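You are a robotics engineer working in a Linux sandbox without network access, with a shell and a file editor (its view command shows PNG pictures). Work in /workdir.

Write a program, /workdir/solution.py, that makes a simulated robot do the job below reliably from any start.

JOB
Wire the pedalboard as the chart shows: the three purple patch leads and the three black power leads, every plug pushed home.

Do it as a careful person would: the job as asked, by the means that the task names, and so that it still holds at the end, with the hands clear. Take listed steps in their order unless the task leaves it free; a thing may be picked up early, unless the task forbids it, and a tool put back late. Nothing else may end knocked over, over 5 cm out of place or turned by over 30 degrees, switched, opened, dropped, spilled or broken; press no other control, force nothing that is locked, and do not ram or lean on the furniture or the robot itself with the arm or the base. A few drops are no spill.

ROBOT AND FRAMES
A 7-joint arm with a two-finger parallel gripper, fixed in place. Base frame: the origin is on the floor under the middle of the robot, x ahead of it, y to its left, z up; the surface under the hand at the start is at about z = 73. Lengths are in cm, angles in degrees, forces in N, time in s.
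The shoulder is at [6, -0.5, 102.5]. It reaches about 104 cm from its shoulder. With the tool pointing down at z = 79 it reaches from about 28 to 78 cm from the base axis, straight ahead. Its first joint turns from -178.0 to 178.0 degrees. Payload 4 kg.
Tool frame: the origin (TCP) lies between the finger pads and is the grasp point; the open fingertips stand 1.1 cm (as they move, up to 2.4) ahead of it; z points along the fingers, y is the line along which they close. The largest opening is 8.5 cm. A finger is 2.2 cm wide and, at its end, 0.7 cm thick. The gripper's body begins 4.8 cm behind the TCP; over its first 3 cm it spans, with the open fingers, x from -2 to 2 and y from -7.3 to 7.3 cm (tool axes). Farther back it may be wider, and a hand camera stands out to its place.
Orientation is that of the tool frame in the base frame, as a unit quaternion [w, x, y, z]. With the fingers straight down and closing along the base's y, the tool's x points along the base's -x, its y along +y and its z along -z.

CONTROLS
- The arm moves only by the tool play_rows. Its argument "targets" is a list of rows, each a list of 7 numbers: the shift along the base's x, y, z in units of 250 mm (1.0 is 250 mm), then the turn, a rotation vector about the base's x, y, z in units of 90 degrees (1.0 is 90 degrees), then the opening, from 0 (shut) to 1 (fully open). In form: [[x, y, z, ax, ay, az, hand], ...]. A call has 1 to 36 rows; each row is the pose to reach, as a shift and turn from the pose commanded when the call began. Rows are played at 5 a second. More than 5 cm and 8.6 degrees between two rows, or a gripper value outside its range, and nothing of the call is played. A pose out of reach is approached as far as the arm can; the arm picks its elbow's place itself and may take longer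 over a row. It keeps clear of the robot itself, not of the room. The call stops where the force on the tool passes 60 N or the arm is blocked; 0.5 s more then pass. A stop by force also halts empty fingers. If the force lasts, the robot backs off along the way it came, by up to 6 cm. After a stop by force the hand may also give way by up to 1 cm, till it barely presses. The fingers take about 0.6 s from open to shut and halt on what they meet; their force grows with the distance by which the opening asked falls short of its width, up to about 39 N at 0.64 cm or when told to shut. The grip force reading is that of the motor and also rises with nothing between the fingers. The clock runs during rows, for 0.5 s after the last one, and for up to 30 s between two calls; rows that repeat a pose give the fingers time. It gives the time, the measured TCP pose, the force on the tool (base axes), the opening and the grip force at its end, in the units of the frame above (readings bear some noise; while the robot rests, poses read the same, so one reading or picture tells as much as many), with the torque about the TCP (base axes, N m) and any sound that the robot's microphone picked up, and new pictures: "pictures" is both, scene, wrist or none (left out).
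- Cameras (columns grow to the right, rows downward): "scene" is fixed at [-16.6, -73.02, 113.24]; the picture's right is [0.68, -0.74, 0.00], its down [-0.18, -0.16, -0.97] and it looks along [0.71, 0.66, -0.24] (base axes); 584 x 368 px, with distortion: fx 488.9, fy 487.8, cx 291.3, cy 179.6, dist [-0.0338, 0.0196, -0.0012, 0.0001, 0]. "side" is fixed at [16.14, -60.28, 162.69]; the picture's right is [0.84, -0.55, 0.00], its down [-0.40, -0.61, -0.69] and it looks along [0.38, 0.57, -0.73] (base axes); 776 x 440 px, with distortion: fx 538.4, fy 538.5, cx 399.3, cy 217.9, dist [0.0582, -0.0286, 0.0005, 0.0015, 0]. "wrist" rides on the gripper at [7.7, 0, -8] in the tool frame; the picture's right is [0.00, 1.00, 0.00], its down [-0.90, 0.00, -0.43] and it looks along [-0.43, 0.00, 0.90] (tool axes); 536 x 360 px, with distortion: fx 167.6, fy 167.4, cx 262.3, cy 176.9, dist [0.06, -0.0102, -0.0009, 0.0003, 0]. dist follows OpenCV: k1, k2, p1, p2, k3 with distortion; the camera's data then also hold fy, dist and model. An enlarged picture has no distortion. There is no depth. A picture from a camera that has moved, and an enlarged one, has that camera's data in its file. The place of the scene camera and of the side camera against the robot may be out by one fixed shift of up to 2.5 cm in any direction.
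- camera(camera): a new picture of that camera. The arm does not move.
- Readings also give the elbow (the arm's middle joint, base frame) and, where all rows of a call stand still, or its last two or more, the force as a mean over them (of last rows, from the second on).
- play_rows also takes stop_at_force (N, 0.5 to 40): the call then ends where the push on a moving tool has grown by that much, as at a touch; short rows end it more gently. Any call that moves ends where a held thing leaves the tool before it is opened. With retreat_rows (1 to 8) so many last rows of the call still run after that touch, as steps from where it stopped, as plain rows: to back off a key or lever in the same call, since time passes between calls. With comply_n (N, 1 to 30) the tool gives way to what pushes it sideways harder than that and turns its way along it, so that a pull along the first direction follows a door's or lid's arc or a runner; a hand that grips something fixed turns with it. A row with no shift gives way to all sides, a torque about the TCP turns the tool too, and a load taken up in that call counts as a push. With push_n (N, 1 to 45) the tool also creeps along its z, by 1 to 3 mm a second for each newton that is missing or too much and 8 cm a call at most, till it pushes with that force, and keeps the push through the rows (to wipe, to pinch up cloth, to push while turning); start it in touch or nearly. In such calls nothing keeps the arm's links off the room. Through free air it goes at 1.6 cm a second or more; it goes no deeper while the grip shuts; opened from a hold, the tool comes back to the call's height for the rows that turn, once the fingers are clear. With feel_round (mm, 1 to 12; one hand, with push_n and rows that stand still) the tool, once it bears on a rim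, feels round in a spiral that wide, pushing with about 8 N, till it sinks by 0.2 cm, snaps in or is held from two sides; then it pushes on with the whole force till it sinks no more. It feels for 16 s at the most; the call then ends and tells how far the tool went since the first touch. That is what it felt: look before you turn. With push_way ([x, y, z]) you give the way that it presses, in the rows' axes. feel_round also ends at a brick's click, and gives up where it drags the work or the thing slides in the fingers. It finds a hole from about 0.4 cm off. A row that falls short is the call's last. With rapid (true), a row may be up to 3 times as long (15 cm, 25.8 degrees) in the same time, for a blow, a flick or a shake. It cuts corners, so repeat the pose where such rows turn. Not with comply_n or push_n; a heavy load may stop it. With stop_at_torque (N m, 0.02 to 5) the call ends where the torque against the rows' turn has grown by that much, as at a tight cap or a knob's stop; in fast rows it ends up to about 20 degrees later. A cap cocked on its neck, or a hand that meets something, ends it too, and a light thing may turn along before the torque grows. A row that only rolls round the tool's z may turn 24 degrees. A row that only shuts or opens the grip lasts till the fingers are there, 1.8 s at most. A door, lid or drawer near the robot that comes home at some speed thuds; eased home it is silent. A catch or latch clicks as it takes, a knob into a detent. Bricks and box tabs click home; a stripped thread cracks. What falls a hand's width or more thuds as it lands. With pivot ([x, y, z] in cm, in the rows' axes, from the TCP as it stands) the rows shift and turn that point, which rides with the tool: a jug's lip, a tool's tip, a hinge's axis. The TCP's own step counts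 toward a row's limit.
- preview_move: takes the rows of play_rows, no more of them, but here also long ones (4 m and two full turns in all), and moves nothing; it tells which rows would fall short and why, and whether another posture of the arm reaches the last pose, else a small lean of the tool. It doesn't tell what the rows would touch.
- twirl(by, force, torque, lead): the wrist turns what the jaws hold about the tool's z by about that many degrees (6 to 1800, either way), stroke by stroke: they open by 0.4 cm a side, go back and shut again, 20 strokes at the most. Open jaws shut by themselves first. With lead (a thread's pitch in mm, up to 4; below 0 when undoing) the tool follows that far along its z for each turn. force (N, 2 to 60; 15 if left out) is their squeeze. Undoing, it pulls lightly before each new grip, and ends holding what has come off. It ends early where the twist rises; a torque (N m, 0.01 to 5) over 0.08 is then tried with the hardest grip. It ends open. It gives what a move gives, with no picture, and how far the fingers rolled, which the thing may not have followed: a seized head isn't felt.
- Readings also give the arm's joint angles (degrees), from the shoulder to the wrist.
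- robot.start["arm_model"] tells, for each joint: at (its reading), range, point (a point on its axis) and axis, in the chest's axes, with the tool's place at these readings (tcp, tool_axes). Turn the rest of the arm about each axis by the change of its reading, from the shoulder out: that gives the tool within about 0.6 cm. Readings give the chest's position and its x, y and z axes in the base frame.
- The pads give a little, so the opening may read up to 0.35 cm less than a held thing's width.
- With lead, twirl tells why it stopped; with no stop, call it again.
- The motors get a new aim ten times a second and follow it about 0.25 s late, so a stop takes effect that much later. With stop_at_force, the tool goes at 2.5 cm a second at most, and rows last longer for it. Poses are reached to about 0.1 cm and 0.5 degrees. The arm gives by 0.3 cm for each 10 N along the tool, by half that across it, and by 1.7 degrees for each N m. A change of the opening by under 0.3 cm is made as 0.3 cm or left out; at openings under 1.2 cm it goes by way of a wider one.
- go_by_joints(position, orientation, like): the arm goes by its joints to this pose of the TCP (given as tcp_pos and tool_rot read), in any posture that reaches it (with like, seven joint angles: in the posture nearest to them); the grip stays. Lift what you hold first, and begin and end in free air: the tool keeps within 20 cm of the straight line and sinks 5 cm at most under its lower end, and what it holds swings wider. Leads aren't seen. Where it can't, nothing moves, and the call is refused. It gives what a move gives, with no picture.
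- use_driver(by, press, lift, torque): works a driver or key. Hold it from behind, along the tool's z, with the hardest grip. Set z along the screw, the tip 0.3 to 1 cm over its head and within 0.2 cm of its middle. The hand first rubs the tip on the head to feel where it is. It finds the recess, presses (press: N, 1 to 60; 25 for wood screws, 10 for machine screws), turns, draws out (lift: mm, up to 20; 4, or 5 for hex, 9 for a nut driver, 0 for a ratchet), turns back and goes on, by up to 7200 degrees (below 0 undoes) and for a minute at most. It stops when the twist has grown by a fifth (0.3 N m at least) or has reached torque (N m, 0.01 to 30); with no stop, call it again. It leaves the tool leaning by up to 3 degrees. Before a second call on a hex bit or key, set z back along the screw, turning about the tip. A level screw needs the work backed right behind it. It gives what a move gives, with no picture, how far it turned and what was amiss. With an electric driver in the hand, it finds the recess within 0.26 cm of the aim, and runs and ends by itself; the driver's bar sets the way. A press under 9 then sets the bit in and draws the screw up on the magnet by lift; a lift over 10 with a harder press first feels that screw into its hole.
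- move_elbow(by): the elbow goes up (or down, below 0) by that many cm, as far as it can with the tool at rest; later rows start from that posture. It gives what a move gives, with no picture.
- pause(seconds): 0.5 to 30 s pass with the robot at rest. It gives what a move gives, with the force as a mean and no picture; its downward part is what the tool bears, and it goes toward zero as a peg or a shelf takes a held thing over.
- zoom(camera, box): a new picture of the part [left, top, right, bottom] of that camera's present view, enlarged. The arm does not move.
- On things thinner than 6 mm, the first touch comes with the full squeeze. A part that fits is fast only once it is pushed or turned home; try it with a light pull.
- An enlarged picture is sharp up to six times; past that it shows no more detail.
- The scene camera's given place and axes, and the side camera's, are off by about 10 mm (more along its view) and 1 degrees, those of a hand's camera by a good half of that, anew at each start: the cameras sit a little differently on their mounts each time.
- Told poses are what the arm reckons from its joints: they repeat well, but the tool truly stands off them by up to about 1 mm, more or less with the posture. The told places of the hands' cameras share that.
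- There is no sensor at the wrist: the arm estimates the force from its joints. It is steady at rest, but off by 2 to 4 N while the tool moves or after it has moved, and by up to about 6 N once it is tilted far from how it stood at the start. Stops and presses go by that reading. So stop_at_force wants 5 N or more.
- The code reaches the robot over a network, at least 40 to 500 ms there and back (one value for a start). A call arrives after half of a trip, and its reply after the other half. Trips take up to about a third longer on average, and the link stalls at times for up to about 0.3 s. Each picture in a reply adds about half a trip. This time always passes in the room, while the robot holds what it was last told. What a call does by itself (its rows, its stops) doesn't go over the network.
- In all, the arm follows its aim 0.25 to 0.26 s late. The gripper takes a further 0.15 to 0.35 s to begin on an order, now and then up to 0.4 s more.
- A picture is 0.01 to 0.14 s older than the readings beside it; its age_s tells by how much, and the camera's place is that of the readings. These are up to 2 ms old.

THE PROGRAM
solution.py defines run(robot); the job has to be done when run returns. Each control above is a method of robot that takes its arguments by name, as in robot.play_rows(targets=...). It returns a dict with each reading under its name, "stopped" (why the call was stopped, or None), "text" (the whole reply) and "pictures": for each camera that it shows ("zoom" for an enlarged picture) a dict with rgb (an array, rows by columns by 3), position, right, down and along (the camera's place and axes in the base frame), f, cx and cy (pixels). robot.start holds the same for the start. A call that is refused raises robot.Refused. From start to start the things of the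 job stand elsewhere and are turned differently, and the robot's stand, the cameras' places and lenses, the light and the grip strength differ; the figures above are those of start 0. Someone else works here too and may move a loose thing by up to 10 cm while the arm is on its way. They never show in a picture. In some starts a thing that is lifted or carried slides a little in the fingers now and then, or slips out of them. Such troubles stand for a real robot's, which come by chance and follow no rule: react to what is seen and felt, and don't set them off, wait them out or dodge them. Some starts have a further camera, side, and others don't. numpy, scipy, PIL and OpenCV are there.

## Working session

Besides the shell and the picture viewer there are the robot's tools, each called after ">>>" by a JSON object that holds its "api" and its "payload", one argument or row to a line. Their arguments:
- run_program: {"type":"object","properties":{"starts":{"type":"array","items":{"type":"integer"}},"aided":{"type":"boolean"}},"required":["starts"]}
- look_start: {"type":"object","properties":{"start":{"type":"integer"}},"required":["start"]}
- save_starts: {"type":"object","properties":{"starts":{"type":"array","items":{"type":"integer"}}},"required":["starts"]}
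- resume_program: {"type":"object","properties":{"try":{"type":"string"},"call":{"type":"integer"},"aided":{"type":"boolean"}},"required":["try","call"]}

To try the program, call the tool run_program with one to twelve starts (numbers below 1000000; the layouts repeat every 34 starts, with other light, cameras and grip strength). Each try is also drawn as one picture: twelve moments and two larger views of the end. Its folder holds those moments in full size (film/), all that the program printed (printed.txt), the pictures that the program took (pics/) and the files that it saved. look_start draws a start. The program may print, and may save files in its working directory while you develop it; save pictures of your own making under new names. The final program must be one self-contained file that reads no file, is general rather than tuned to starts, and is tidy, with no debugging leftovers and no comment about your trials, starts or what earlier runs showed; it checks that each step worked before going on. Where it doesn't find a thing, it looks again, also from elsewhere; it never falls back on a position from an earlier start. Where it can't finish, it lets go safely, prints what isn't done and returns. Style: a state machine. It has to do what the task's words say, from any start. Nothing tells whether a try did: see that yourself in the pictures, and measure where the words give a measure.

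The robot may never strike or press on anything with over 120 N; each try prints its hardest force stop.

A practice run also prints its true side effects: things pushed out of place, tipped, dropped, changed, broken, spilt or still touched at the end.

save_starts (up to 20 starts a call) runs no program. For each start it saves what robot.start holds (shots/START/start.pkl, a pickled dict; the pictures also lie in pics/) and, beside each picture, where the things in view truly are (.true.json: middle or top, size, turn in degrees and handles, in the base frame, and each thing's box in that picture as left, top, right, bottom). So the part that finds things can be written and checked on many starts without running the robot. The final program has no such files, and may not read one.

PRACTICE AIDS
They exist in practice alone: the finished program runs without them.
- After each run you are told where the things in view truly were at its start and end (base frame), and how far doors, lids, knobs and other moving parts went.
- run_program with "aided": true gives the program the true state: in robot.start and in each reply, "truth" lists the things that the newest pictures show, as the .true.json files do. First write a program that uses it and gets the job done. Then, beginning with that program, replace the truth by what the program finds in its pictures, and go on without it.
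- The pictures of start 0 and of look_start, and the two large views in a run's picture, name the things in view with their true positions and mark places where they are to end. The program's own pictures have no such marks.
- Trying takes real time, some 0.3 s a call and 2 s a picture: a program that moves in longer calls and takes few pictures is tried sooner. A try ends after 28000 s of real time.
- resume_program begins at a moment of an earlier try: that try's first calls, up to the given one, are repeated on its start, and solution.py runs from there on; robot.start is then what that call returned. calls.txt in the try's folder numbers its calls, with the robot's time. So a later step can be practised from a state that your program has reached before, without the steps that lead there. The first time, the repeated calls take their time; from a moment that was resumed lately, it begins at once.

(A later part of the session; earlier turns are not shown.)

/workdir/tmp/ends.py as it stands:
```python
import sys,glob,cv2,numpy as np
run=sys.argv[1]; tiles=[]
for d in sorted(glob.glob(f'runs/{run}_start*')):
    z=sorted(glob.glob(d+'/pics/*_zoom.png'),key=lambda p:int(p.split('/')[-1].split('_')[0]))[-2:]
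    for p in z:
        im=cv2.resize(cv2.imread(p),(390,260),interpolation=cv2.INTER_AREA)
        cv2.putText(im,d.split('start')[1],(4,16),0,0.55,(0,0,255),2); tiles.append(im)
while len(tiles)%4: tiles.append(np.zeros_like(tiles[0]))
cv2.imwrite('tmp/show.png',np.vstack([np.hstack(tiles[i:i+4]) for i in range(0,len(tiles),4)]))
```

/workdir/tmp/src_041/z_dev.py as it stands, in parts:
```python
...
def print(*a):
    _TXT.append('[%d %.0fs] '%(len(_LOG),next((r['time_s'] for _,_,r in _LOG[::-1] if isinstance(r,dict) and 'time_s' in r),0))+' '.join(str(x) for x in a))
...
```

View /workdir/tmp/show.png

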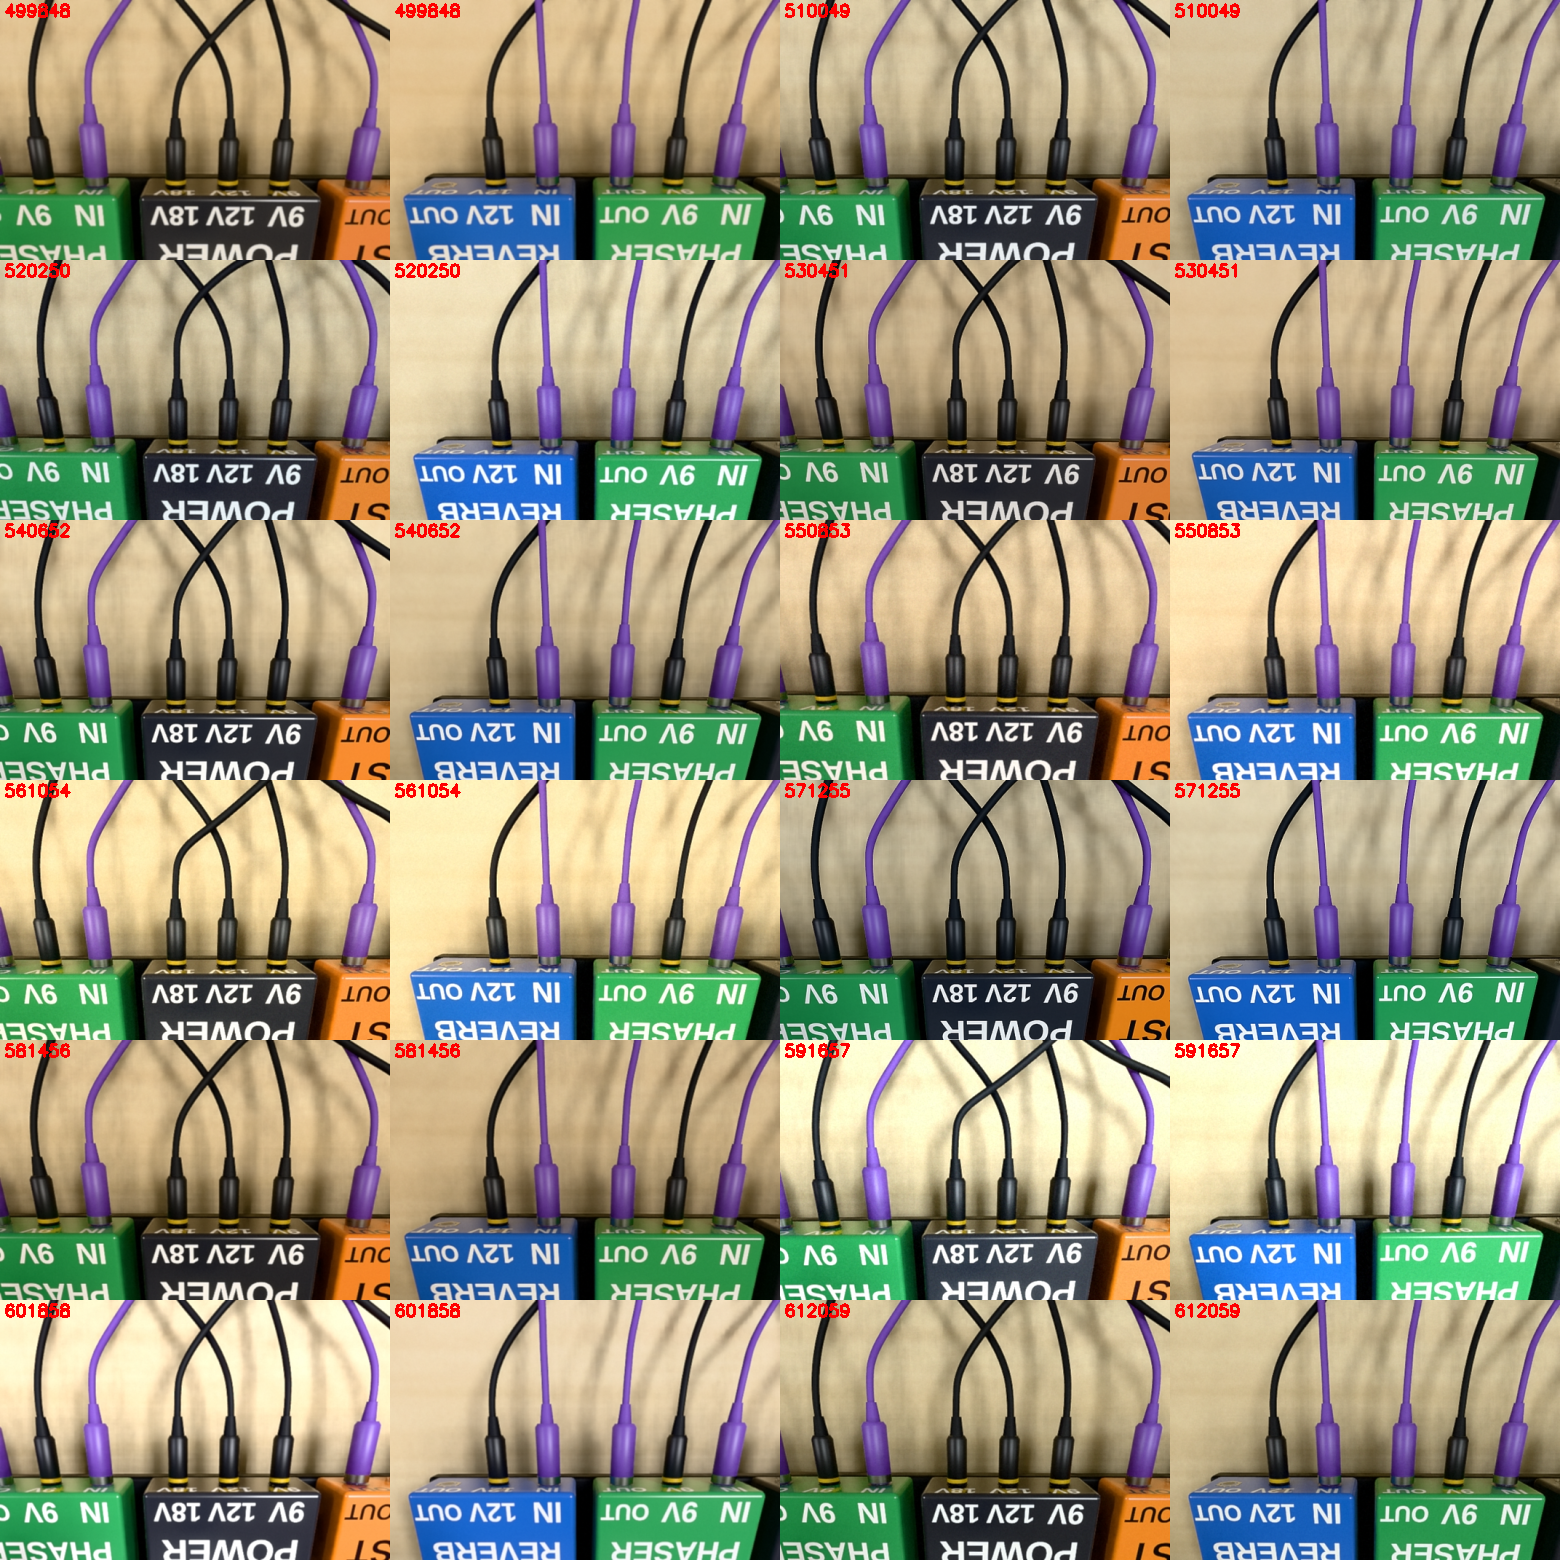

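>>> {"api": "run_program", "payload": {
  "starts": [622260,632461,642662,652863,663064,673265,683466,693667,703868,714069,724270,734471]
}}

```text
start 622260: the program ran to its end; ended at 721 s after 404 calls; force stops 0; side effects: none; picture: runs/042_start622260/film.png
truly, at the start (base frame, cm): purple patch lead middle [66.3, 29.0, 73.3]; purple jack plug middle [68.6, 18.2, 73.6], turned -179.0 degrees; purple jack plug middle [64.4, 18.2, 73.6], turned -179.0 degrees; purple patch lead middle [43.0, 13.5, 74.5]; purple jack plug middle [53.8, 15.6, 74.8], turned -90.0 degrees; purple jack plug middle [53.8, 11.4, 74.8], turned -90.0 degrees; purple patch lead middle [33.0, -0.9, 74.5]; purple jack plug middle [35.1, -11.7, 74.8], turned 180.0 degrees; purple jack plug middle [30.9, -11.7, 74.8], turned -180.0 degrees; black power lead middle [33.0, -39.1, 74.5]; black power plug middle [30.9, -27.9, 74.8], turned 0.0 degrees; black power plug middle [35.1, -27.9, 74.8], turned 0.0 degrees; black power lead middle [63.4, -49.1, 73.3]; black power plug middle [64.1, -37.6, 73.6], turned -17.0 degrees; black power plug middle [68.1, -38.9, 73.6], turned -17.0 degrees; black power lead middle [43.8, -52.5, 74.5]
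truly, at the end (base frame, cm): purple patch lead middle [36.0, -0.6, 76.5]; purple jack plug middle [46.4, 2.0, 78.5], turned -90.0 degrees; purple jack plug middle [46.4, -2.9, 78.5], turned -90.0 degrees; purple patch lead middle [35.8, -32.9, 76.8]; purple jack plug middle [46.3, -30.9, 78.5], turned -90.0 degrees; purple jack plug middle [46.3, -35.3, 78.5], turned -90.0 degrees; purple patch lead middle [36.8, -17.0, 76.4]; purple jack plug middle [46.4, -9.1, 78.5], turned -90.0 degrees; purple jack plug middle [46.4, -24.7, 78.5], turned -90.0 degrees; black power lead middle [35.1, -20.6, 76.4]; black power plug middle [45.6, -13.8, 78.5], turned -90.0 degrees; black power plug middle [45.6, -27.8, 78.5], turned -91.0 degrees; black power lead middle [36.6, -13.1, 76.9]; black power plug middle [45.6, -20.0, 78.5], turned -90.0 degrees; black power plug middle [45.7, -6.0, 78.5], turned 92.0 degrees; black power lead middle [36.1, -27.5, 76.6]
All six leads are plugged in.

start 632461: the program ran to its end; ended at 727 s after 420 calls; force stops 0; side effects: none; picture: runs/042_start632461/film.png
truly, at the start (base frame, cm): purple patch lead middle [27.8, 80.0, 73.3]; purple jack plug middle [36.4, 73.1, 73.6], turned -139.0 degrees; purple jack plug middle [33.2, 70.4, 73.6], turned -139.0 degrees; purple patch lead middle [9.5, 58.3, 74.5]; purple jack plug middle [15.6, 67.5, 74.8], turned -45.0 degrees; purple jack plug middle [18.6, 64.6, 74.8], turned -45.0 degrees; purple patch lead middle [12.8, 41.0, 74.5]; purple jack plug middle [21.9, 35.0, 74.8], turned -135.0 degrees; purple jack plug middle [19.0, 32.0, 74.8], turned -135.0 degrees; black power lead middle [39.9, 14.3, 74.5]; black power plug middle [30.5, 20.6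, 74.8], turned 45.0 degrees; black power plug middle [33.4, 23.6, 74.8], turned 45.0 degrees; black power lead middle [81.5, 26.5, 73.3]; black power plug middle [71.3, 31.6, 73.6], turned 53.0 degrees; black power plug middle [73.8, 34.9, 73.6], turned 53.0 degrees; black power lead middle [57.1, 12.5, 74.5]
truly, at the end (base frame, cm): purple patch lead middle [14.5, 43.4, 76.5]; purple jack plug middle [20.0, 52.6, 78.5], turned -45.0 degrees; purple jack plug middle [23.5, 49.2, 78.5], turned -45.0 degrees; purple patch lead middle [37.3, 20.9, 76.6]; purple jack plug middle [43.4, 29.4, 78.5], turned -45.0 degrees; purple jack plug middle [46.6, 26.4, 78.5], turned -45.0 degrees; purple patch lead middle [26.8, 32.4, 76.3]; purple jack plug middle [27.9, 44.8, 78.5], turned -45.0 degrees; purple jack plug middle [39.0, 33.8, 78.5], turned -45.0 degrees; black power lead middle [28.2, 28.7, 76.4]; black power plug middle [30.8, 41.0, 78.5], turned -45.0 degrees; black power plug middle [40.7, 31.2, 78.5], turned -46.0 degrees; black power lead middle [24.2, 34.8, 76.9]; black power plug middle [35.2, 36.7, 78.5], turned 134.0 degrees; black power plug middle [25.3, 46.5, 78.5], turned 136.0 degrees; black power lead middle [33.9, 24.6, 76.6]
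All six leads are plugged in.

start 642662: the program ran to its end; ended at 655 s after 380 calls; force stops 0; side effects: none; picture: runs/042_start642662/film.png
truly, at the start (base frame, cm): purple patch lead middle [73.3, 38.8, 73.3]; purple jack plug middle [73.3, 27.8, 73.6], turned 169.0 degrees; purple jack plug middle [69.2, 28.6, 73.6], turned 169.0 degrees; purple patch lead middle [43.6, 26.0, 74.5]; purple jack plug middle [54.4, 28.0, 74.8], turned -91.0 degrees; purple jack plug middle [54.4, 23.8, 74.8], turned -90.0 degrees; purple patch lead middle [33.4, 11.6, 74.5]; purple jack plug middle [35.5, 0.8, 74.8], turned 179.0 degrees; purple jack plug middle [31.3, 0.8, 74.8], turned 180.0 degrees; black power lead middle [33.1, -26.5, 74.5]; black power plug middle [31.1, -15.3, 74.8], turned -1.0 degrees; black power plug middle [35.3, -15.3, 74.8], turned 0.0 degrees; black power lead middle [66.9, -40.8, 73.3]; black power plug middle [63.7, -29.8, 73.6], turned 6.0 degrees; black power plug middle [67.9, -29.4, 73.6], turned 6.0 degrees; black power lead middle [43.8, -40.0, 74.5]
truly, at the end (base frame, cm): purple patch lead middle [36.3, 11.7, 76.4]; purple jack plug middle [46.7, 14.5, 78.5], turned -91.0 degrees; purple jack plug middle [46.7, 9.6, 78.5], turned -90.0 degrees; purple patch lead middle [36.0, -20.3, 76.8]; purple jack plug middle [46.5, -18.4, 78.5], turned -91.0 degrees; purple jack plug middle [46.5, -22.8, 78.5], turned -91.0 degrees; purple patch lead middle [37.0, -4.4, 76.4]; purple jack plug middle [46.6, 3.4, 78.5], turned -90.0 degrees; purple jack plug middle [46.6, -12.2, 78.5], turned -91.0 degrees; black power lead middle [35.4, -8.1, 76.3]; black power plug middle [46.0, -1.3, 78.5], turned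 -90.0 degrees; black power plug middle [45.8, -15.3, 78.5], turned -91.0 degrees; black power lead middle [36.7, -0.2, 76.7]; black power plug middle [45.9, -7.5, 78.5], turned -91.0 degrees; black power plug middle [46.0, 6.5, 78.5], turned -90.0 degrees; black power lead middle [36.3, -15.0, 76.6]
All six leads are plugged in.

start 652863: the program ran to its end; ended at 847 s after 498 calls; force stops 0; side effects: none; picture: runs/042_start652863/film.png
truly, at the start (base frame, cm): purple patch lead middle [83.3, 42.7, 73.3]; purple jack plug middle [83.3, 31.6, 73.6], turned 169.0 degrees; purple jack plug middle [79.2, 32.5, 73.6], turned 169.0 degrees; purple patch lead middle [57.3, 42.4, 74.5]; purple jack plug middle [68.1, 44.6, 74.8], turned -90.0 degrees; purple jack plug middle [68.1, 40.4, 74.8], turned -90.0 degrees; purple patch lead middle [47.4, 27.9, 74.5]; purple jack plug middle [49.6, 17.1, 74.8], turned -180.0 degrees; purple jack plug middle [45.4, 17.0, 74.8], turned -180.0 degrees; black power lead middle [47.7, -10.3, 74.5]; black power plug middle [45.5, 0.9, 74.8], turned 0.0 degrees; black power plug middle [49.7, 0.9, 74.8], turned 0.0 degrees; black power lead middle [82.2, -36.2, 73.3]; black power plug middle [79.7, -25.1, 73.6], turned 2.0 degrees; black power plug middle [83.9, -24.9, 73.6], turned 2.0 degrees; black power lead middle [58.6, -23.6, 74.5]
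truly, at the end (base frame, cm): purple patch lead middle [50.3, 29.2, 77.2]; purple jack plug middle [60.7, 26.0, 78.5], turned -90.0 degrees; purple jack plug middle [60.8, 30.9, 78.5], turned 91.0 degrees; purple patch lead middle [50.5, -4.0, 76.7]; purple jack plug middle [61.0, -2.0, 78.5], turned -90.0 degrees; purple jack plug middle [61.0, -6.4, 78.5], turned -90.0 degrees; purple patch lead middle [51.3, 11.9, 76.4]; purple jack plug middle [60.8, 19.8, 78.5], turned -90.0 degrees; purple jack plug middle [60.9, 4.2, 78.5], turned -90.0 degrees; black power lead middle [49.7, 8.2, 76.3]; black power plug middle [60.2, 15.1, 78.5], turned -89.0 degrees; black power plug middle [60.3, 1.1, 78.5], turned -90.0 degrees; black power lead middle [51.1, 15.3, 77.1]; black power plug middle [60.2, 8.9, 78.5], turned -90.0 degrees; black power plug middle [60.1, 22.9, 78.5], turned 91.0 degrees; black power lead middle [50.8, 1.3, 76.6]
All six leads are plugged in.

start 663064: the program ran to its end; ended at 660 s after 378 calls; force stops 0; side effects: none; picture: runs/042_start663064/film.png
truly, at the start (base frame, cm): purple patch lead middle [64.8, 46.0, 73.3]; purple jack plug middle [69.4, 36.0, 73.6], turned -167.0 degrees; purple jack plug middle [65.3, 35.0, 73.6], turned -166.0 degrees; purple patch lead middle [42.8, 35.0, 74.5]; purple jack plug middle [53.6, 37.3, 74.8], turned -89.0 degrees; purple jack plug middle [53.6, 33.1, 74.8], turned -89.0 degrees; purple patch lead middle [32.9, 20.5, 74.5]; purple jack plug middle [35.2, 9.7, 74.8], turned -179.0 degrees; purple jack plug middle [31.0, 9.6, 74.8], turned -179.0 degrees; black power lead middle [33.4, -17.7, 74.5]; black power plug middle [31.2, -6.5, 74.8], turned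 1.0 degrees; black power plug middle [35.4, -6.4, 74.8], turned 1.0 degrees; black power lead middle [67.1, -33.0, 73.3]; black power plug middle [68.8, -21.7, 73.6], turned -20.0 degrees; black power plug middle [72.8, -23.1, 73.6], turned -20.0 degrees; black power lead middle [44.4, -30.9, 74.5]
truly, at the end (base frame, cm): purple patch lead middle [35.9, 20.7, 76.4]; purple jack plug middle [46.3, 23.6, 78.5], turned -90.0 degrees; purple jack plug middle [46.3, 18.7, 78.5], turned -89.0 degrees; purple patch lead middle [36.1, -11.4, 76.7]; purple jack plug middle [46.6, -9.3, 78.5], turned -89.0 degrees; purple jack plug middle [46.6, -13.7, 78.5], turned -89.0 degrees; purple patch lead middle [36.8, 4.6, 76.4]; purple jack plug middle [46.3, 12.5, 78.5], turned -89.0 degrees; purple jack plug middle [46.5, -3.1, 78.5], turned -90.0 degrees; black power lead middle [35.3, 0.9, 76.4]; black power plug middle [45.8, 7.8, 78.5], turned -89.0 degrees; black power plug middle [45.9, -6.2, 78.5], turned -90.0 degrees; black power lead middle [36.5, 8.7, 76.7]; black power plug middle [45.8, 1.6, 78.5], turned -90.0 degrees; black power plug middle [45.7, 15.6, 78.5], turned -89.0 degrees; black power lead middle [36.4, -6.1, 76.6]
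All six leads are plugged in.

start 673265: the program ran to its end; ended at 813 s after 422 calls; force stops 0; side effects: none; picture: runs/042_start673265/film.png
truly, at the start (base frame, cm): purple patch lead middle [28.6, 80.1, 73.3]; purple jack plug middle [38.7, 75.6, 73.6], turned -125.0 degrees; purple jack plug middle [36.3, 72.2, 73.6], turned -125.0 degrees; purple patch lead middle [10.1, 58.4, 74.5]; purple jack plug middle [16.3, 67.6, 74.8], turned -45.0 degrees; purple jack plug middle [19.2, 64.6, 74.8], turned -45.0 degrees; purple patch lead middle [13.3, 41.1, 74.5]; purple jack plug middle [22.4, 35.0, 74.8], turned -135.0 degrees; purple jack plug middle [19.4, 32.0, 74.8], turned -135.0 degrees; black power lead middle [40.3, 14.2, 74.5]; black power plug middle [30.8, 20.6, 74.8], turned 45.0 degrees; black power plug middle [33.8, 23.6, 74.8], turned 45.0 degrees; black power lead middle [84.4, 25.2, 73.3]; black power plug middle [72.9, 25.4, 73.6], turned 78.0 degrees; black power plug middle [73.8, 29.5, 73.6], turned 78.0 degrees; black power lead middle [57.4, 12.3, 74.5]
truly, at the end (base frame, cm): purple patch lead middle [14.9, 43.5, 76.7]; purple jack plug middle [20.6, 52.6, 78.5], turned -44.0 degrees; purple jack plug middle [24.0, 49.2, 78.5], turned -45.0 degrees; purple patch lead middle [37.8, 20.5, 76.7]; purple jack plug middle [43.8, 29.4, 78.5], turned -45.0 degrees; purple jack plug middle [46.9, 26.2, 78.5], turned -45.0 degrees; purple patch lead middle [27.2, 32.5, 76.4]; purple jack plug middle [28.5, 44.8, 78.5], turned -45.0 degrees; purple jack plug middle [39.5, 33.8, 78.5], turned -45.0 degrees; black power lead middle [28.7, 28.7, 76.3]; black power plug middle [31.3, 41.0, 78.5], turned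 -45.0 degrees; black power plug middle [41.2, 31.1, 78.5], turned -46.0 degrees; black power lead middle [24.8, 34.7, 77.2]; black power plug middle [35.7, 36.6, 78.5], turned -45.0 degrees; black power plug middle [25.8, 46.5, 78.5], turned 135.0 degrees; black power lead middle [34.3, 24.5, 76.6]
All six leads are plugged in.

start 683466: the program ran to its end; ended at 886 s after 503 calls; force stops 0; side effects: none; picture: runs/042_start683466/film.png
truly, at the start (base frame, cm): purple patch lead middle [77.6, 33.2, 73.3]; purple jack plug middle [73.1, 23.2, 73.6], turned 145.0 degrees; purple jack plug middle [69.6, 25.6, 73.6], turned 145.0 degrees; purple patch lead middle [43.1, 26.5, 74.5]; purple jack plug middle [53.9, 28.5, 74.8], turned -91.0 degrees; purple jack plug middle [53.9, 24.3, 74.8], turned -91.0 degrees; purple patch lead middle [32.9, 12.2, 74.5]; purple jack plug middle [34.9, 1.4, 74.8], turned 179.0 degrees; purple jack plug middle [30.7, 1.4, 74.8], turned 179.0 degrees; black power lead middle [32.5, -25.9, 74.5]; black power plug middle [30.5, -14.7, 74.8], turned -1.0 degrees; black power plug middle [34.7, -14.8, 74.8], turned -1.0 degrees; black power lead middle [69.3, -46.0, 73.3]; black power plug middle [65.7, -35.1, 73.6], turned 8.0 degrees; black power plug middle [69.9, -34.6, 73.6], turned 8.0 degrees; black power lead middle [43.1, -39.5, 74.5]
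truly, at the end (base frame, cm): purple patch lead middle [35.9, 12.6, 76.5]; purple jack plug middle [46.2, 15.0, 78.5], turned -91.0 degrees; purple jack plug middle [46.3, 10.1, 78.5], turned -91.0 degrees; purple patch lead middle [35.3, -19.7, 76.8]; purple jack plug middle [45.9, -17.9, 78.5], turned -91.0 degrees; purple jack plug middle [45.7, -22.3, 78.5], turned -91.0 degrees; purple patch lead middle [36.5, -3.9, 76.4]; purple jack plug middle [46.2, 3.9, 78.5], turned -91.0 degrees; purple jack plug middle [46.0, -11.7, 78.5], turned -91.0 degrees; black power lead middle [34.8, -7.4, 76.3]; black power plug middle [45.4, -0.8, 78.5], turned -91.0 degrees; black power plug middle [45.2, -14.8, 78.5], turned -91.0 degrees; black power lead middle [36.3, 0.0, 76.6]; black power plug middle [45.3, -7.0, 78.5], turned 89.0 degrees; black power plug middle [45.5, 7.0, 78.5], turned 91.0 degrees; black power lead middle [35.7, -14.4, 76.6]
All six leads are plugged in.

start 693667: the program ran to its end; ended at 691 s after 403 calls; force stops 0; side effects: none; picture: runs/042_start693667/film.png
truly, at the start (base frame, cm): purple patch lead middle [65.5, 55.2, 73.3]; purple jack plug middle [69.7, 45.0, 73.6], turned -169.0 degrees; purple jack plug middle [65.5, 44.2, 73.6], turned -169.0 degrees; purple patch lead middle [42.8, 49.9, 74.5]; purple jack plug middle [53.6, 52.0, 74.8], turned -90.0 degrees; purple jack plug middle [53.6, 47.8, 74.8], turned -90.0 degrees; purple patch lead middle [32.8, 35.4, 74.5]; purple jack plug middle [34.9, 24.6, 74.8], turned 180.0 degrees; purple jack plug middle [30.7, 24.6, 74.8], turned -180.0 degrees; black power lead middle [32.9, -2.7, 74.5]; black power plug middle [30.7, 8.5, 74.8],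 turned 0.0 degrees; black power plug middle [34.9, 8.5, 74.8], turned 0.0 degrees; black power lead middle [72.8, -22.6, 73.3]; black power plug middle [64.2, -15.0, 73.6], turned 38.0 degrees; black power plug middle [67.6, -12.5, 73.6], turned 38.0 degrees; black power lead middle [43.7, -16.1, 74.5]
truly, at the end (base frame, cm): purple patch lead middle [35.8, 35.8, 76.5]; purple jack plug middle [46.2, 38.5, 78.5], turned -90.0 degrees; purple jack plug middle [46.1, 33.6, 78.5], turned -90.0 degrees; purple patch lead middle [35.6, 3.5, 76.8]; purple jack plug middle [46.2, 5.6, 78.5], turned -90.0 degrees; purple jack plug middle [46.1, 1.2, 78.5], turned -90.0 degrees; purple patch lead middle [36.6, 19.5, 76.4]; purple jack plug middle [46.2, 27.3, 78.5], turned -90.0 degrees; purple jack plug middle [46.1, 11.8, 78.5], turned -90.0 degrees; black power lead middle [35.0, 15.8, 76.4]; black power plug middle [45.5, 22.6, 78.5], turned -90.0 degrees; black power plug middle [45.5, 8.7, 78.5], turned -91.0 degrees; black power lead middle [36.2, 23.6, 76.7]; black power plug middle [45.5, 16.5, 78.5], turned -90.0 degrees; black power plug middle [45.5, 30.4, 78.5], turned -89.0 degrees; black power lead middle [36.0, 8.8, 76.6]
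All six leads are plugged in.

start 703868: the program ran to its end; ended at 727 s after 429 calls; force stops 0; side effects: none; picture: runs/042_start703868/film.png
truly, at the start (base frame, cm): purple patch lead middle [74.1, 40.4, 73.3]; purple jack plug middle [70.7, 29.9, 73.6], turned 151.0 degrees; purple jack plug middle [67.1, 31.9, 73.6], turned 151.0 degrees; purple patch lead middle [44.2, 37.0, 74.5]; purple jack plug middle [55.0, 38.9, 74.8], turned -91.0 degrees; purple jack plug middle [54.9, 34.7, 74.8], turned -91.0 degrees; purple patch lead middle [33.8, 22.8, 74.5]; purple jack plug middle [35.7, 12.0, 74.8], turned 179.0 degrees; purple jack plug middle [31.5, 12.1, 74.8], turned 179.0 degrees; black power lead middle [33.0, -15.3, 74.5]; black power plug middle [31.1, -4.1, 74.8], turned -1.0 degrees; black power plug middle [35.3, -4.2, 74.8], turned -1.0 degrees; black power lead middle [68.7, -38.9, 73.3]; black power plug middle [71.4, -27.8, 73.6], turned -25.0 degrees; black power plug middle [75.2, -29.5, 73.6], turned -25.0 degrees; black power lead middle [43.5, -29.0, 74.5]
truly, at the end (base frame, cm): purple patch lead middle [36.9, 23.2, 76.5]; purple jack plug middle [47.3, 25.5, 78.5], turned -91.0 degrees; purple jack plug middle [47.2, 20.6, 78.5], turned -91.0 degrees; purple patch lead middle [36.0, -9.1, 76.7]; purple jack plug middle [46.6, -7.4, 78.5], turned -91.0 degrees; purple jack plug middle [46.3, -11.8, 78.5], turned -91.0 degrees; purple patch lead middle [37.3, 6.8, 76.4]; purple jack plug middle [47.1, 14.4, 78.5], turned -91.0 degrees; purple jack plug middle [46.7, -1.2, 78.5], turned -92.0 degrees; black power lead middle [35.6, 3.2, 76.3]; black power plug middle [46.2, 9.7, 78.5], turned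 -91.0 degrees; black power plug middle [45.9, -4.3, 78.5], turned -92.0 degrees; black power lead middle [37.2, 10.2, 77.1]; black power plug middle [46.1, 3.5, 78.5], turned -92.0 degrees; black power plug middle [46.4, 17.5, 78.5], turned 89.0 degrees; black power lead middle [36.4, -3.9, 76.6]
All six leads are plugged in.

start 714069: the program ran to its end; ended at 915 s after 459 calls; force stops 0; side effects: none; picture: runs/042_start714069/film.png
truly, at the start (base frame, cm): purple patch lead middle [18.2, 78.9, 73.3]; purple jack plug middle [29.0, 76.8, 73.6], turned -112.0 degrees; purple jack plug middle [27.4, 72.9, 73.6], turned -112.0 degrees; purple patch lead middle [11.7, 57.7, 74.5]; purple jack plug middle [18.0, 66.7, 74.8], turned -46.0 degrees; purple jack plug middle [21.0, 63.7, 74.8], turned -46.0 degrees; purple patch lead middle [14.5, 40.3, 74.5]; purple jack plug middle [23.6, 34.0, 74.8], turned -136.0 degrees; purple jack plug middle [20.5, 31.1, 74.8], turned -136.0 degrees; black power lead middle [41.0, 12.9, 74.5]; black power plug middle [31.7, 19.5, 74.8], turned 44.0 degrees; black power plug middle [34.8, 22.4, 74.8], turned 44.0 degrees; black power lead middle [77.2, 30.0, 73.3]; black power plug middle [66.5, 33.9, 73.6], turned 59.0 degrees; black power plug middle [68.7, 37.5, 73.6], turned 59.0 degrees; black power lead middle [58.1, 10.7, 74.5]
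truly, at the end (base frame, cm): purple patch lead middle [16.4, 42.6, 76.4]; purple jack plug middle [22.2, 51.8, 78.5], turned -47.0 degrees; purple jack plug middle [25.5, 48.1, 78.5], turned -46.0 degrees; purple patch lead middle [38.8, 19.3, 76.5]; purple jack plug middle [44.9, 28.0, 78.5], turned -46.0 degrees; purple jack plug middle [48.0, 24.8, 78.5], turned -46.0 degrees; purple patch lead middle [28.3, 31.5, 76.4]; purple jack plug middle [29.9, 43.8, 78.5], turned -46.0 degrees; purple jack plug middle [40.6, 32.5, 78.5], turned -46.0 degrees; black power lead middle [29.7, 27.6, 76.4]; black power plug middle [32.6, 39.9, 78.5], turned -46.0 degrees; black power plug middle [42.3, 29.8, 78.5], turned -47.0 degrees; black power lead middle [25.2, 34.2, 76.9]; black power plug middle [36.9, 35.4, 78.5], turned -47.0 degrees; black power plug middle [27.2, 45.5, 78.5], turned -46.0 degrees; black power lead middle [35.9, 23.2, 76.8]
All six leads are plugged in.

start 724270: the program ran to its end; ended at 716 s after 410 calls; force stops 0; side effects: none; picture: runs/042_start724270/film.png
truly, at the start (base frame, cm): purple patch lead middle [66.4, 33.3, 73.3]; purple jack plug middle [72.3, 24.1, 73.6], turned -159.0 degrees; purple jack plug middle [68.4, 22.5, 73.6], turned -159.0 degrees; purple patch lead middle [44.2, 21.2, 74.5]; purple jack plug middle [55.0, 23.4, 74.8], turned -90.0 degrees; purple jack plug middle [55.0, 19.2, 74.8], turned -90.0 degrees; purple patch lead middle [34.2, 6.7, 74.5]; purple jack plug middle [36.3, -4.1, 74.8], turned 180.0 degrees; purple jack plug middle [32.1, -4.1, 74.8], turned -180.0 degrees; black power lead middle [34.3, -31.4, 74.5]; black power plug middle [32.1, -20.2, 74.8],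 turned 0.0 degrees; black power plug middle [36.3, -20.2, 74.8], turned 0.0 degrees; black power lead middle [77.7, -42.1, 73.3]; black power plug middle [71.0, -32.9, 73.6], turned 25.0 degrees; black power plug middle [74.8, -31.1, 73.6], turned 25.0 degrees; black power lead middle [45.1, -44.8, 74.5]
truly, at the end (base frame, cm): purple patch lead middle [37.2, 7.0, 76.5]; purple jack plug middle [47.5, 9.7, 78.5], turned -90.0 degrees; purple jack plug middle [47.6, 4.8, 78.5], turned -90.0 degrees; purple patch lead middle [37.1, -25.3, 76.8]; purple jack plug middle [47.6, -23.2, 78.5], turned -90.0 degrees; purple jack plug middle [47.6, -27.6, 78.5], turned -90.0 degrees; purple patch lead middle [38.0, -9.3, 76.4]; purple jack plug middle [47.5, -1.4, 78.5], turned -90.0 degrees; purple jack plug middle [47.6, -17.0, 78.5], turned -90.0 degrees; black power lead middle [36.4, -13.0, 76.3]; black power plug middle [46.9, -6.1, 78.5], turned -90.0 degrees; black power plug middle [46.9, -20.1, 78.5], turned -90.0 degrees; black power lead middle [37.8, -5.8, 77.0]; black power plug middle [46.9, -12.3, 78.5], turned 76.0 degrees; black power plug middle [46.9, 1.7, 78.5], turned 90.0 degrees; black power lead middle [37.3, -20.0, 76.6]
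All six leads are plugged in.

start 734471: the program ran to its end; ended at 784 s after 404 calls; force stops 0; side effects: none; picture: runs/042_start734471/film.png
truly, at the start (base frame, cm): purple patch lead middle [71.6, 45.2, 73.3]; purple jack plug middle [78.4, 36.5, 73.6], turned -153.0 degrees; purple jack plug middle [74.6, 34.6, 73.6], turned -153.0 degrees; purple patch lead middle [43.4, 46.7, 74.5]; purple jack plug middle [54.3, 48.8, 74.8], turned -90.0 degrees; purple jack plug middle [54.2, 44.6, 74.8], turned -90.0 degrees; purple patch lead middle [33.3, 32.3, 74.5]; purple jack plug middle [35.4, 21.5, 74.8], turned 180.0 degrees; purple jack plug middle [31.2, 21.5, 74.8], turned 180.0 degrees; black power lead middle [33.1, -5.8, 74.5]; black power plug middle [31.1, 5.4, 74.8], turned 0.0 degrees; black power plug middle [35.3, 5.4, 74.8], turned 0.0 degrees; black power lead middle [71.9, -31.0, 73.3]; black power plug middle [69.1, -19.9, 73.6], turned 3.0 degrees; black power plug middle [73.3, -19.6, 73.6], turned 3.0 degrees; black power lead middle [43.9, -19.3, 74.5]
truly, at the end (base frame, cm): purple patch lead middle [36.3, 32.8, 76.7]; purple jack plug middle [46.7, 35.3, 78.5], turned -91.0 degrees; purple jack plug middle [46.7, 30.3, 78.5], turned -90.0 degrees; purple patch lead middle [36.0, 0.3, 76.7]; purple jack plug middle [46.5, 2.4, 78.5], turned -90.0 degrees; purple jack plug middle [46.5, -2.1, 78.5], turned -90.0 degrees; purple patch lead middle [37.0, 16.4, 76.4]; purple jack plug middle [46.7, 24.1, 78.5], turned -90.0 degrees; purple jack plug middle [46.5, 8.6, 78.5], turned -91.0 degrees; black power lead middle [35.4, 12.7, 76.4]; black power plug middle [46.0, 19.4, 78.5], turned -90.0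 degrees; black power plug middle [45.9, 5.5, 78.5], turned -91.0 degrees; black power lead middle [36.7, 20.5, 76.7]; black power plug middle [45.9, 13.3, 78.5], turned -91.0 degrees; black power plug middle [46.0, 27.2, 78.5], turned -90.0 degrees; black power lead middle [36.3, 5.7, 76.5]
All six leads are plugged in.
```

```bash
cd /workdir && python3 tmp/ends.py 042; for d in runs/04[12]_start*; do echo -n "$(basename $d) pauses $(grep -c pause $d/calls.txt); "; done
```

```text
041_start499848 pauses 24; 041_start510049 pauses 24; 041_start520250 pauses 24; 041_start530451 pauses 24; 041_start540652 pauses 24; 041_start550853 pauses 24; 041_start561054 pauses 24; 041_start571255 pauses 24; 041_start581456 pauses 24; 041_start591657 pauses 24; 041_start601858 pauses 24; 041_start612059 pauses 27; 042_start622260 pauses 24; 042_start632461 pauses 24; 042_start642662 pauses 24; 042_start652863 pauses 24; 042_start663064 pauses 24; 042_start673265 pauses 24; 042_start683466 pauses 24; 042_start693667 pauses 24; 042_start703868 pauses 24; 042_start714069 pauses 26; 042_start724270 pauses 25; 042_start734471 pauses 24; 
```

View /workdir/tmp/show.png

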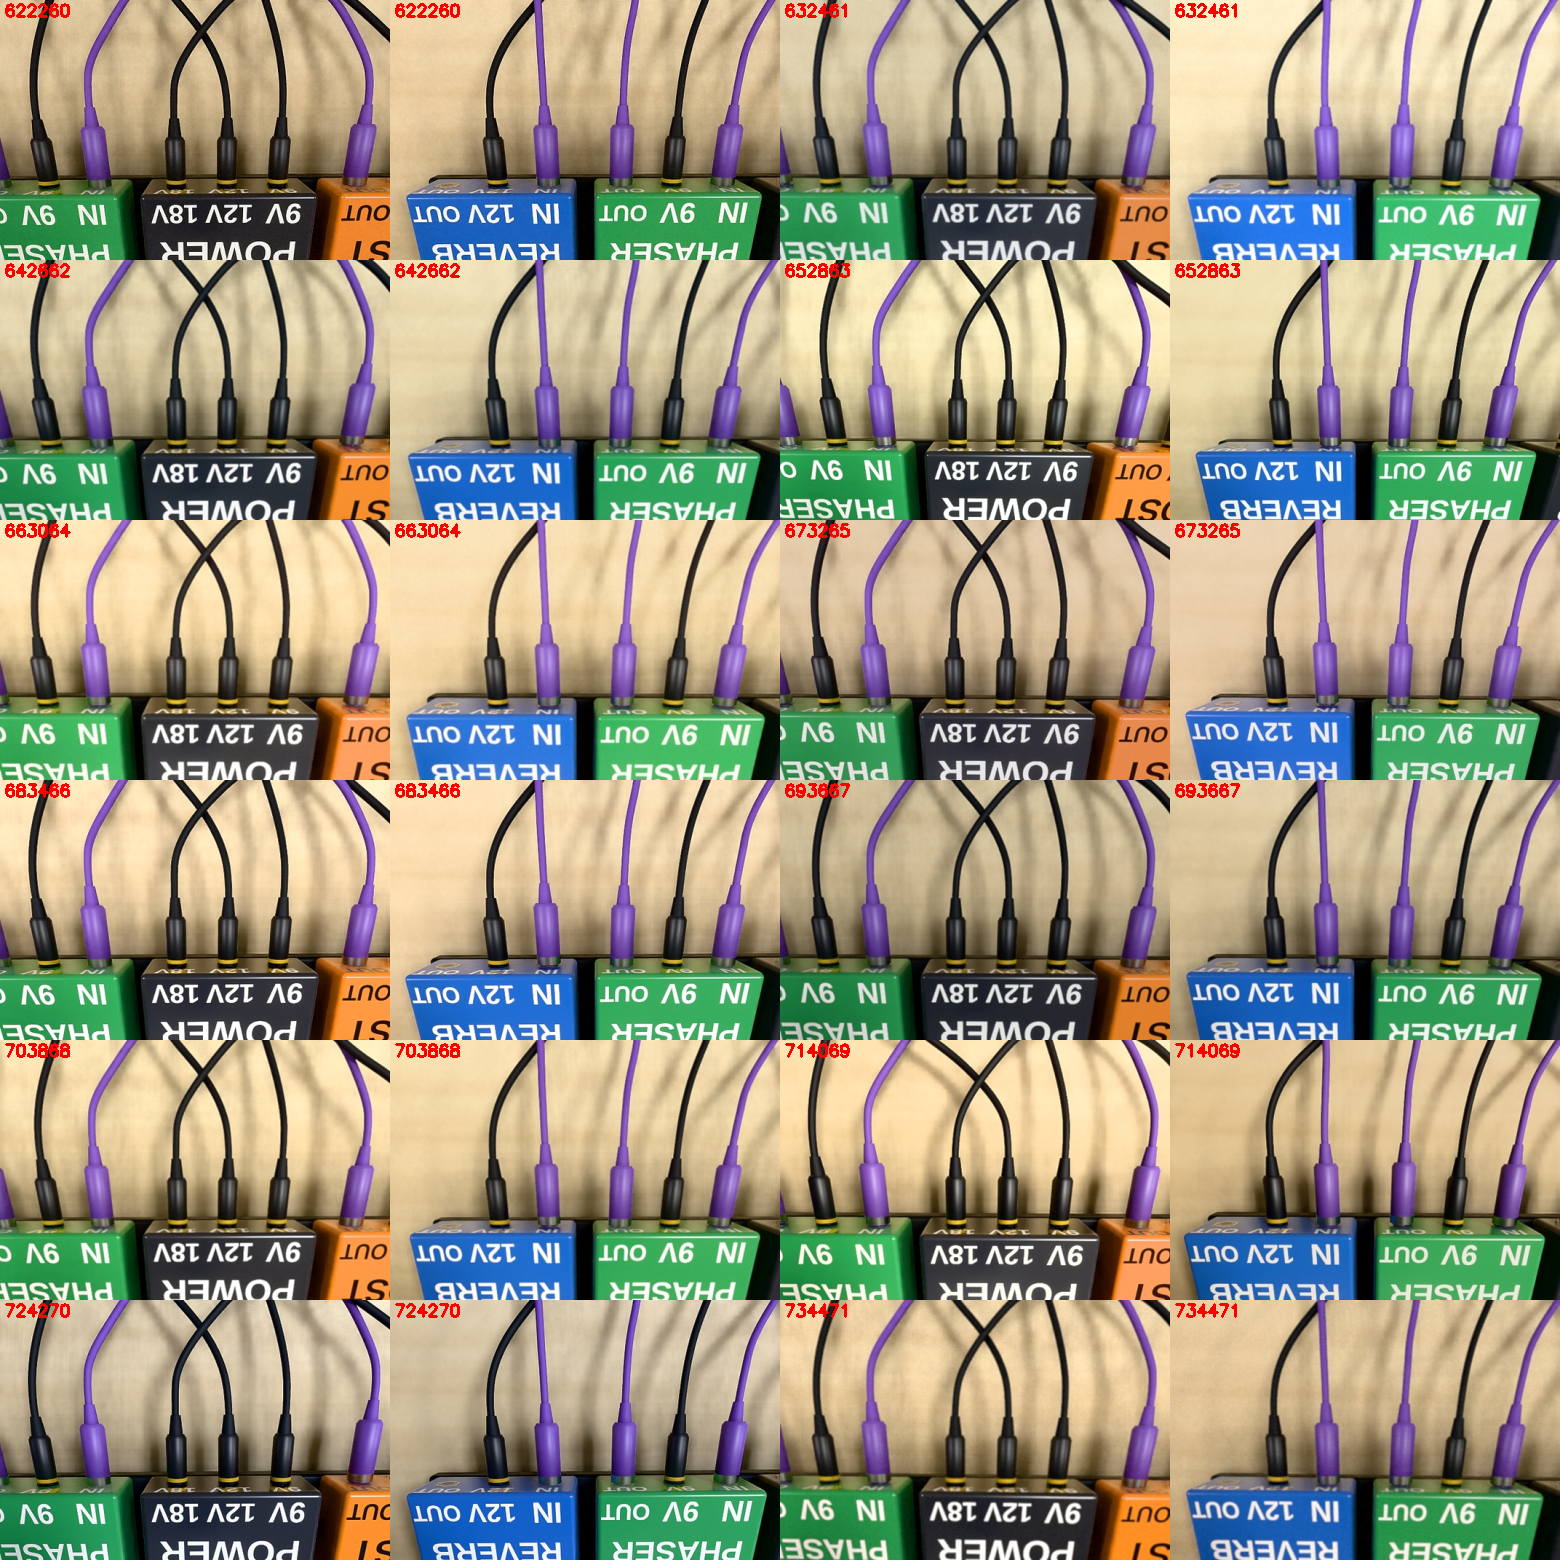

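```bash
cd /workdir && python3 - <<'E'
import glob
for s in ('042_start642662','042_start652863','042_start683466','042_start714069','042_start724270','041_start612059'):
    L=[l.split() for l in open(f'runs/{s}/calls.txt') if l[0].isdigit()]
    print(s,[int(l[0]) for l in L if l[3]=='pause'])
E
ls runs/042_start683466/pics | head -6; ls runs/042_start683466/pics/*.png | wc -l
```

```text
042_start642662 [54, 62, 82, 88, 108, 116, 136, 142, 162, 170, 190, 196, 216, 225, 247, 253, 276, 285, 305, 311, 332, 340, 360, 366]
042_start652863 [54, 62, 82, 88, 107, 115, 135, 141, 161, 169, 189, 195, 278, 286, 305, 311, 357, 366, 386, 392, 449, 457, 477, 483]
042_start683466 [132, 140, 161, 167, 190, 198, 218, 224, 244, 252, 272, 278, 298, 307, 326, 332, 376, 385, 405, 411, 454, 462, 483, 489]
042_start714069 [54, 62, 82, 88, 108, 116, 136, 142, 162, 170, 190, 196, 216, 225, 244, 250, 297, 306, 328, 336, 356, 362, 408, 416, 436, 442]
042_start724270 [54, 62, 82, 88, 108, 116, 136, 142, 162, 170, 190, 196, 217, 226, 233, 255, 261, 306, 315, 335, 341, 362, 370, 390, 396]
041_start612059 [54, 62, 82, 88, 107, 115, 135, 141, 161, 169, 189, 195, 215, 224, 243, 249, 295, 304, 324, 330, 393, 401, 422, 428, 435, 442, 449]
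000_scene.json
000_scene.png
000_side.json
000_side.png
000_wrist.json
000_wrist.png
132
```

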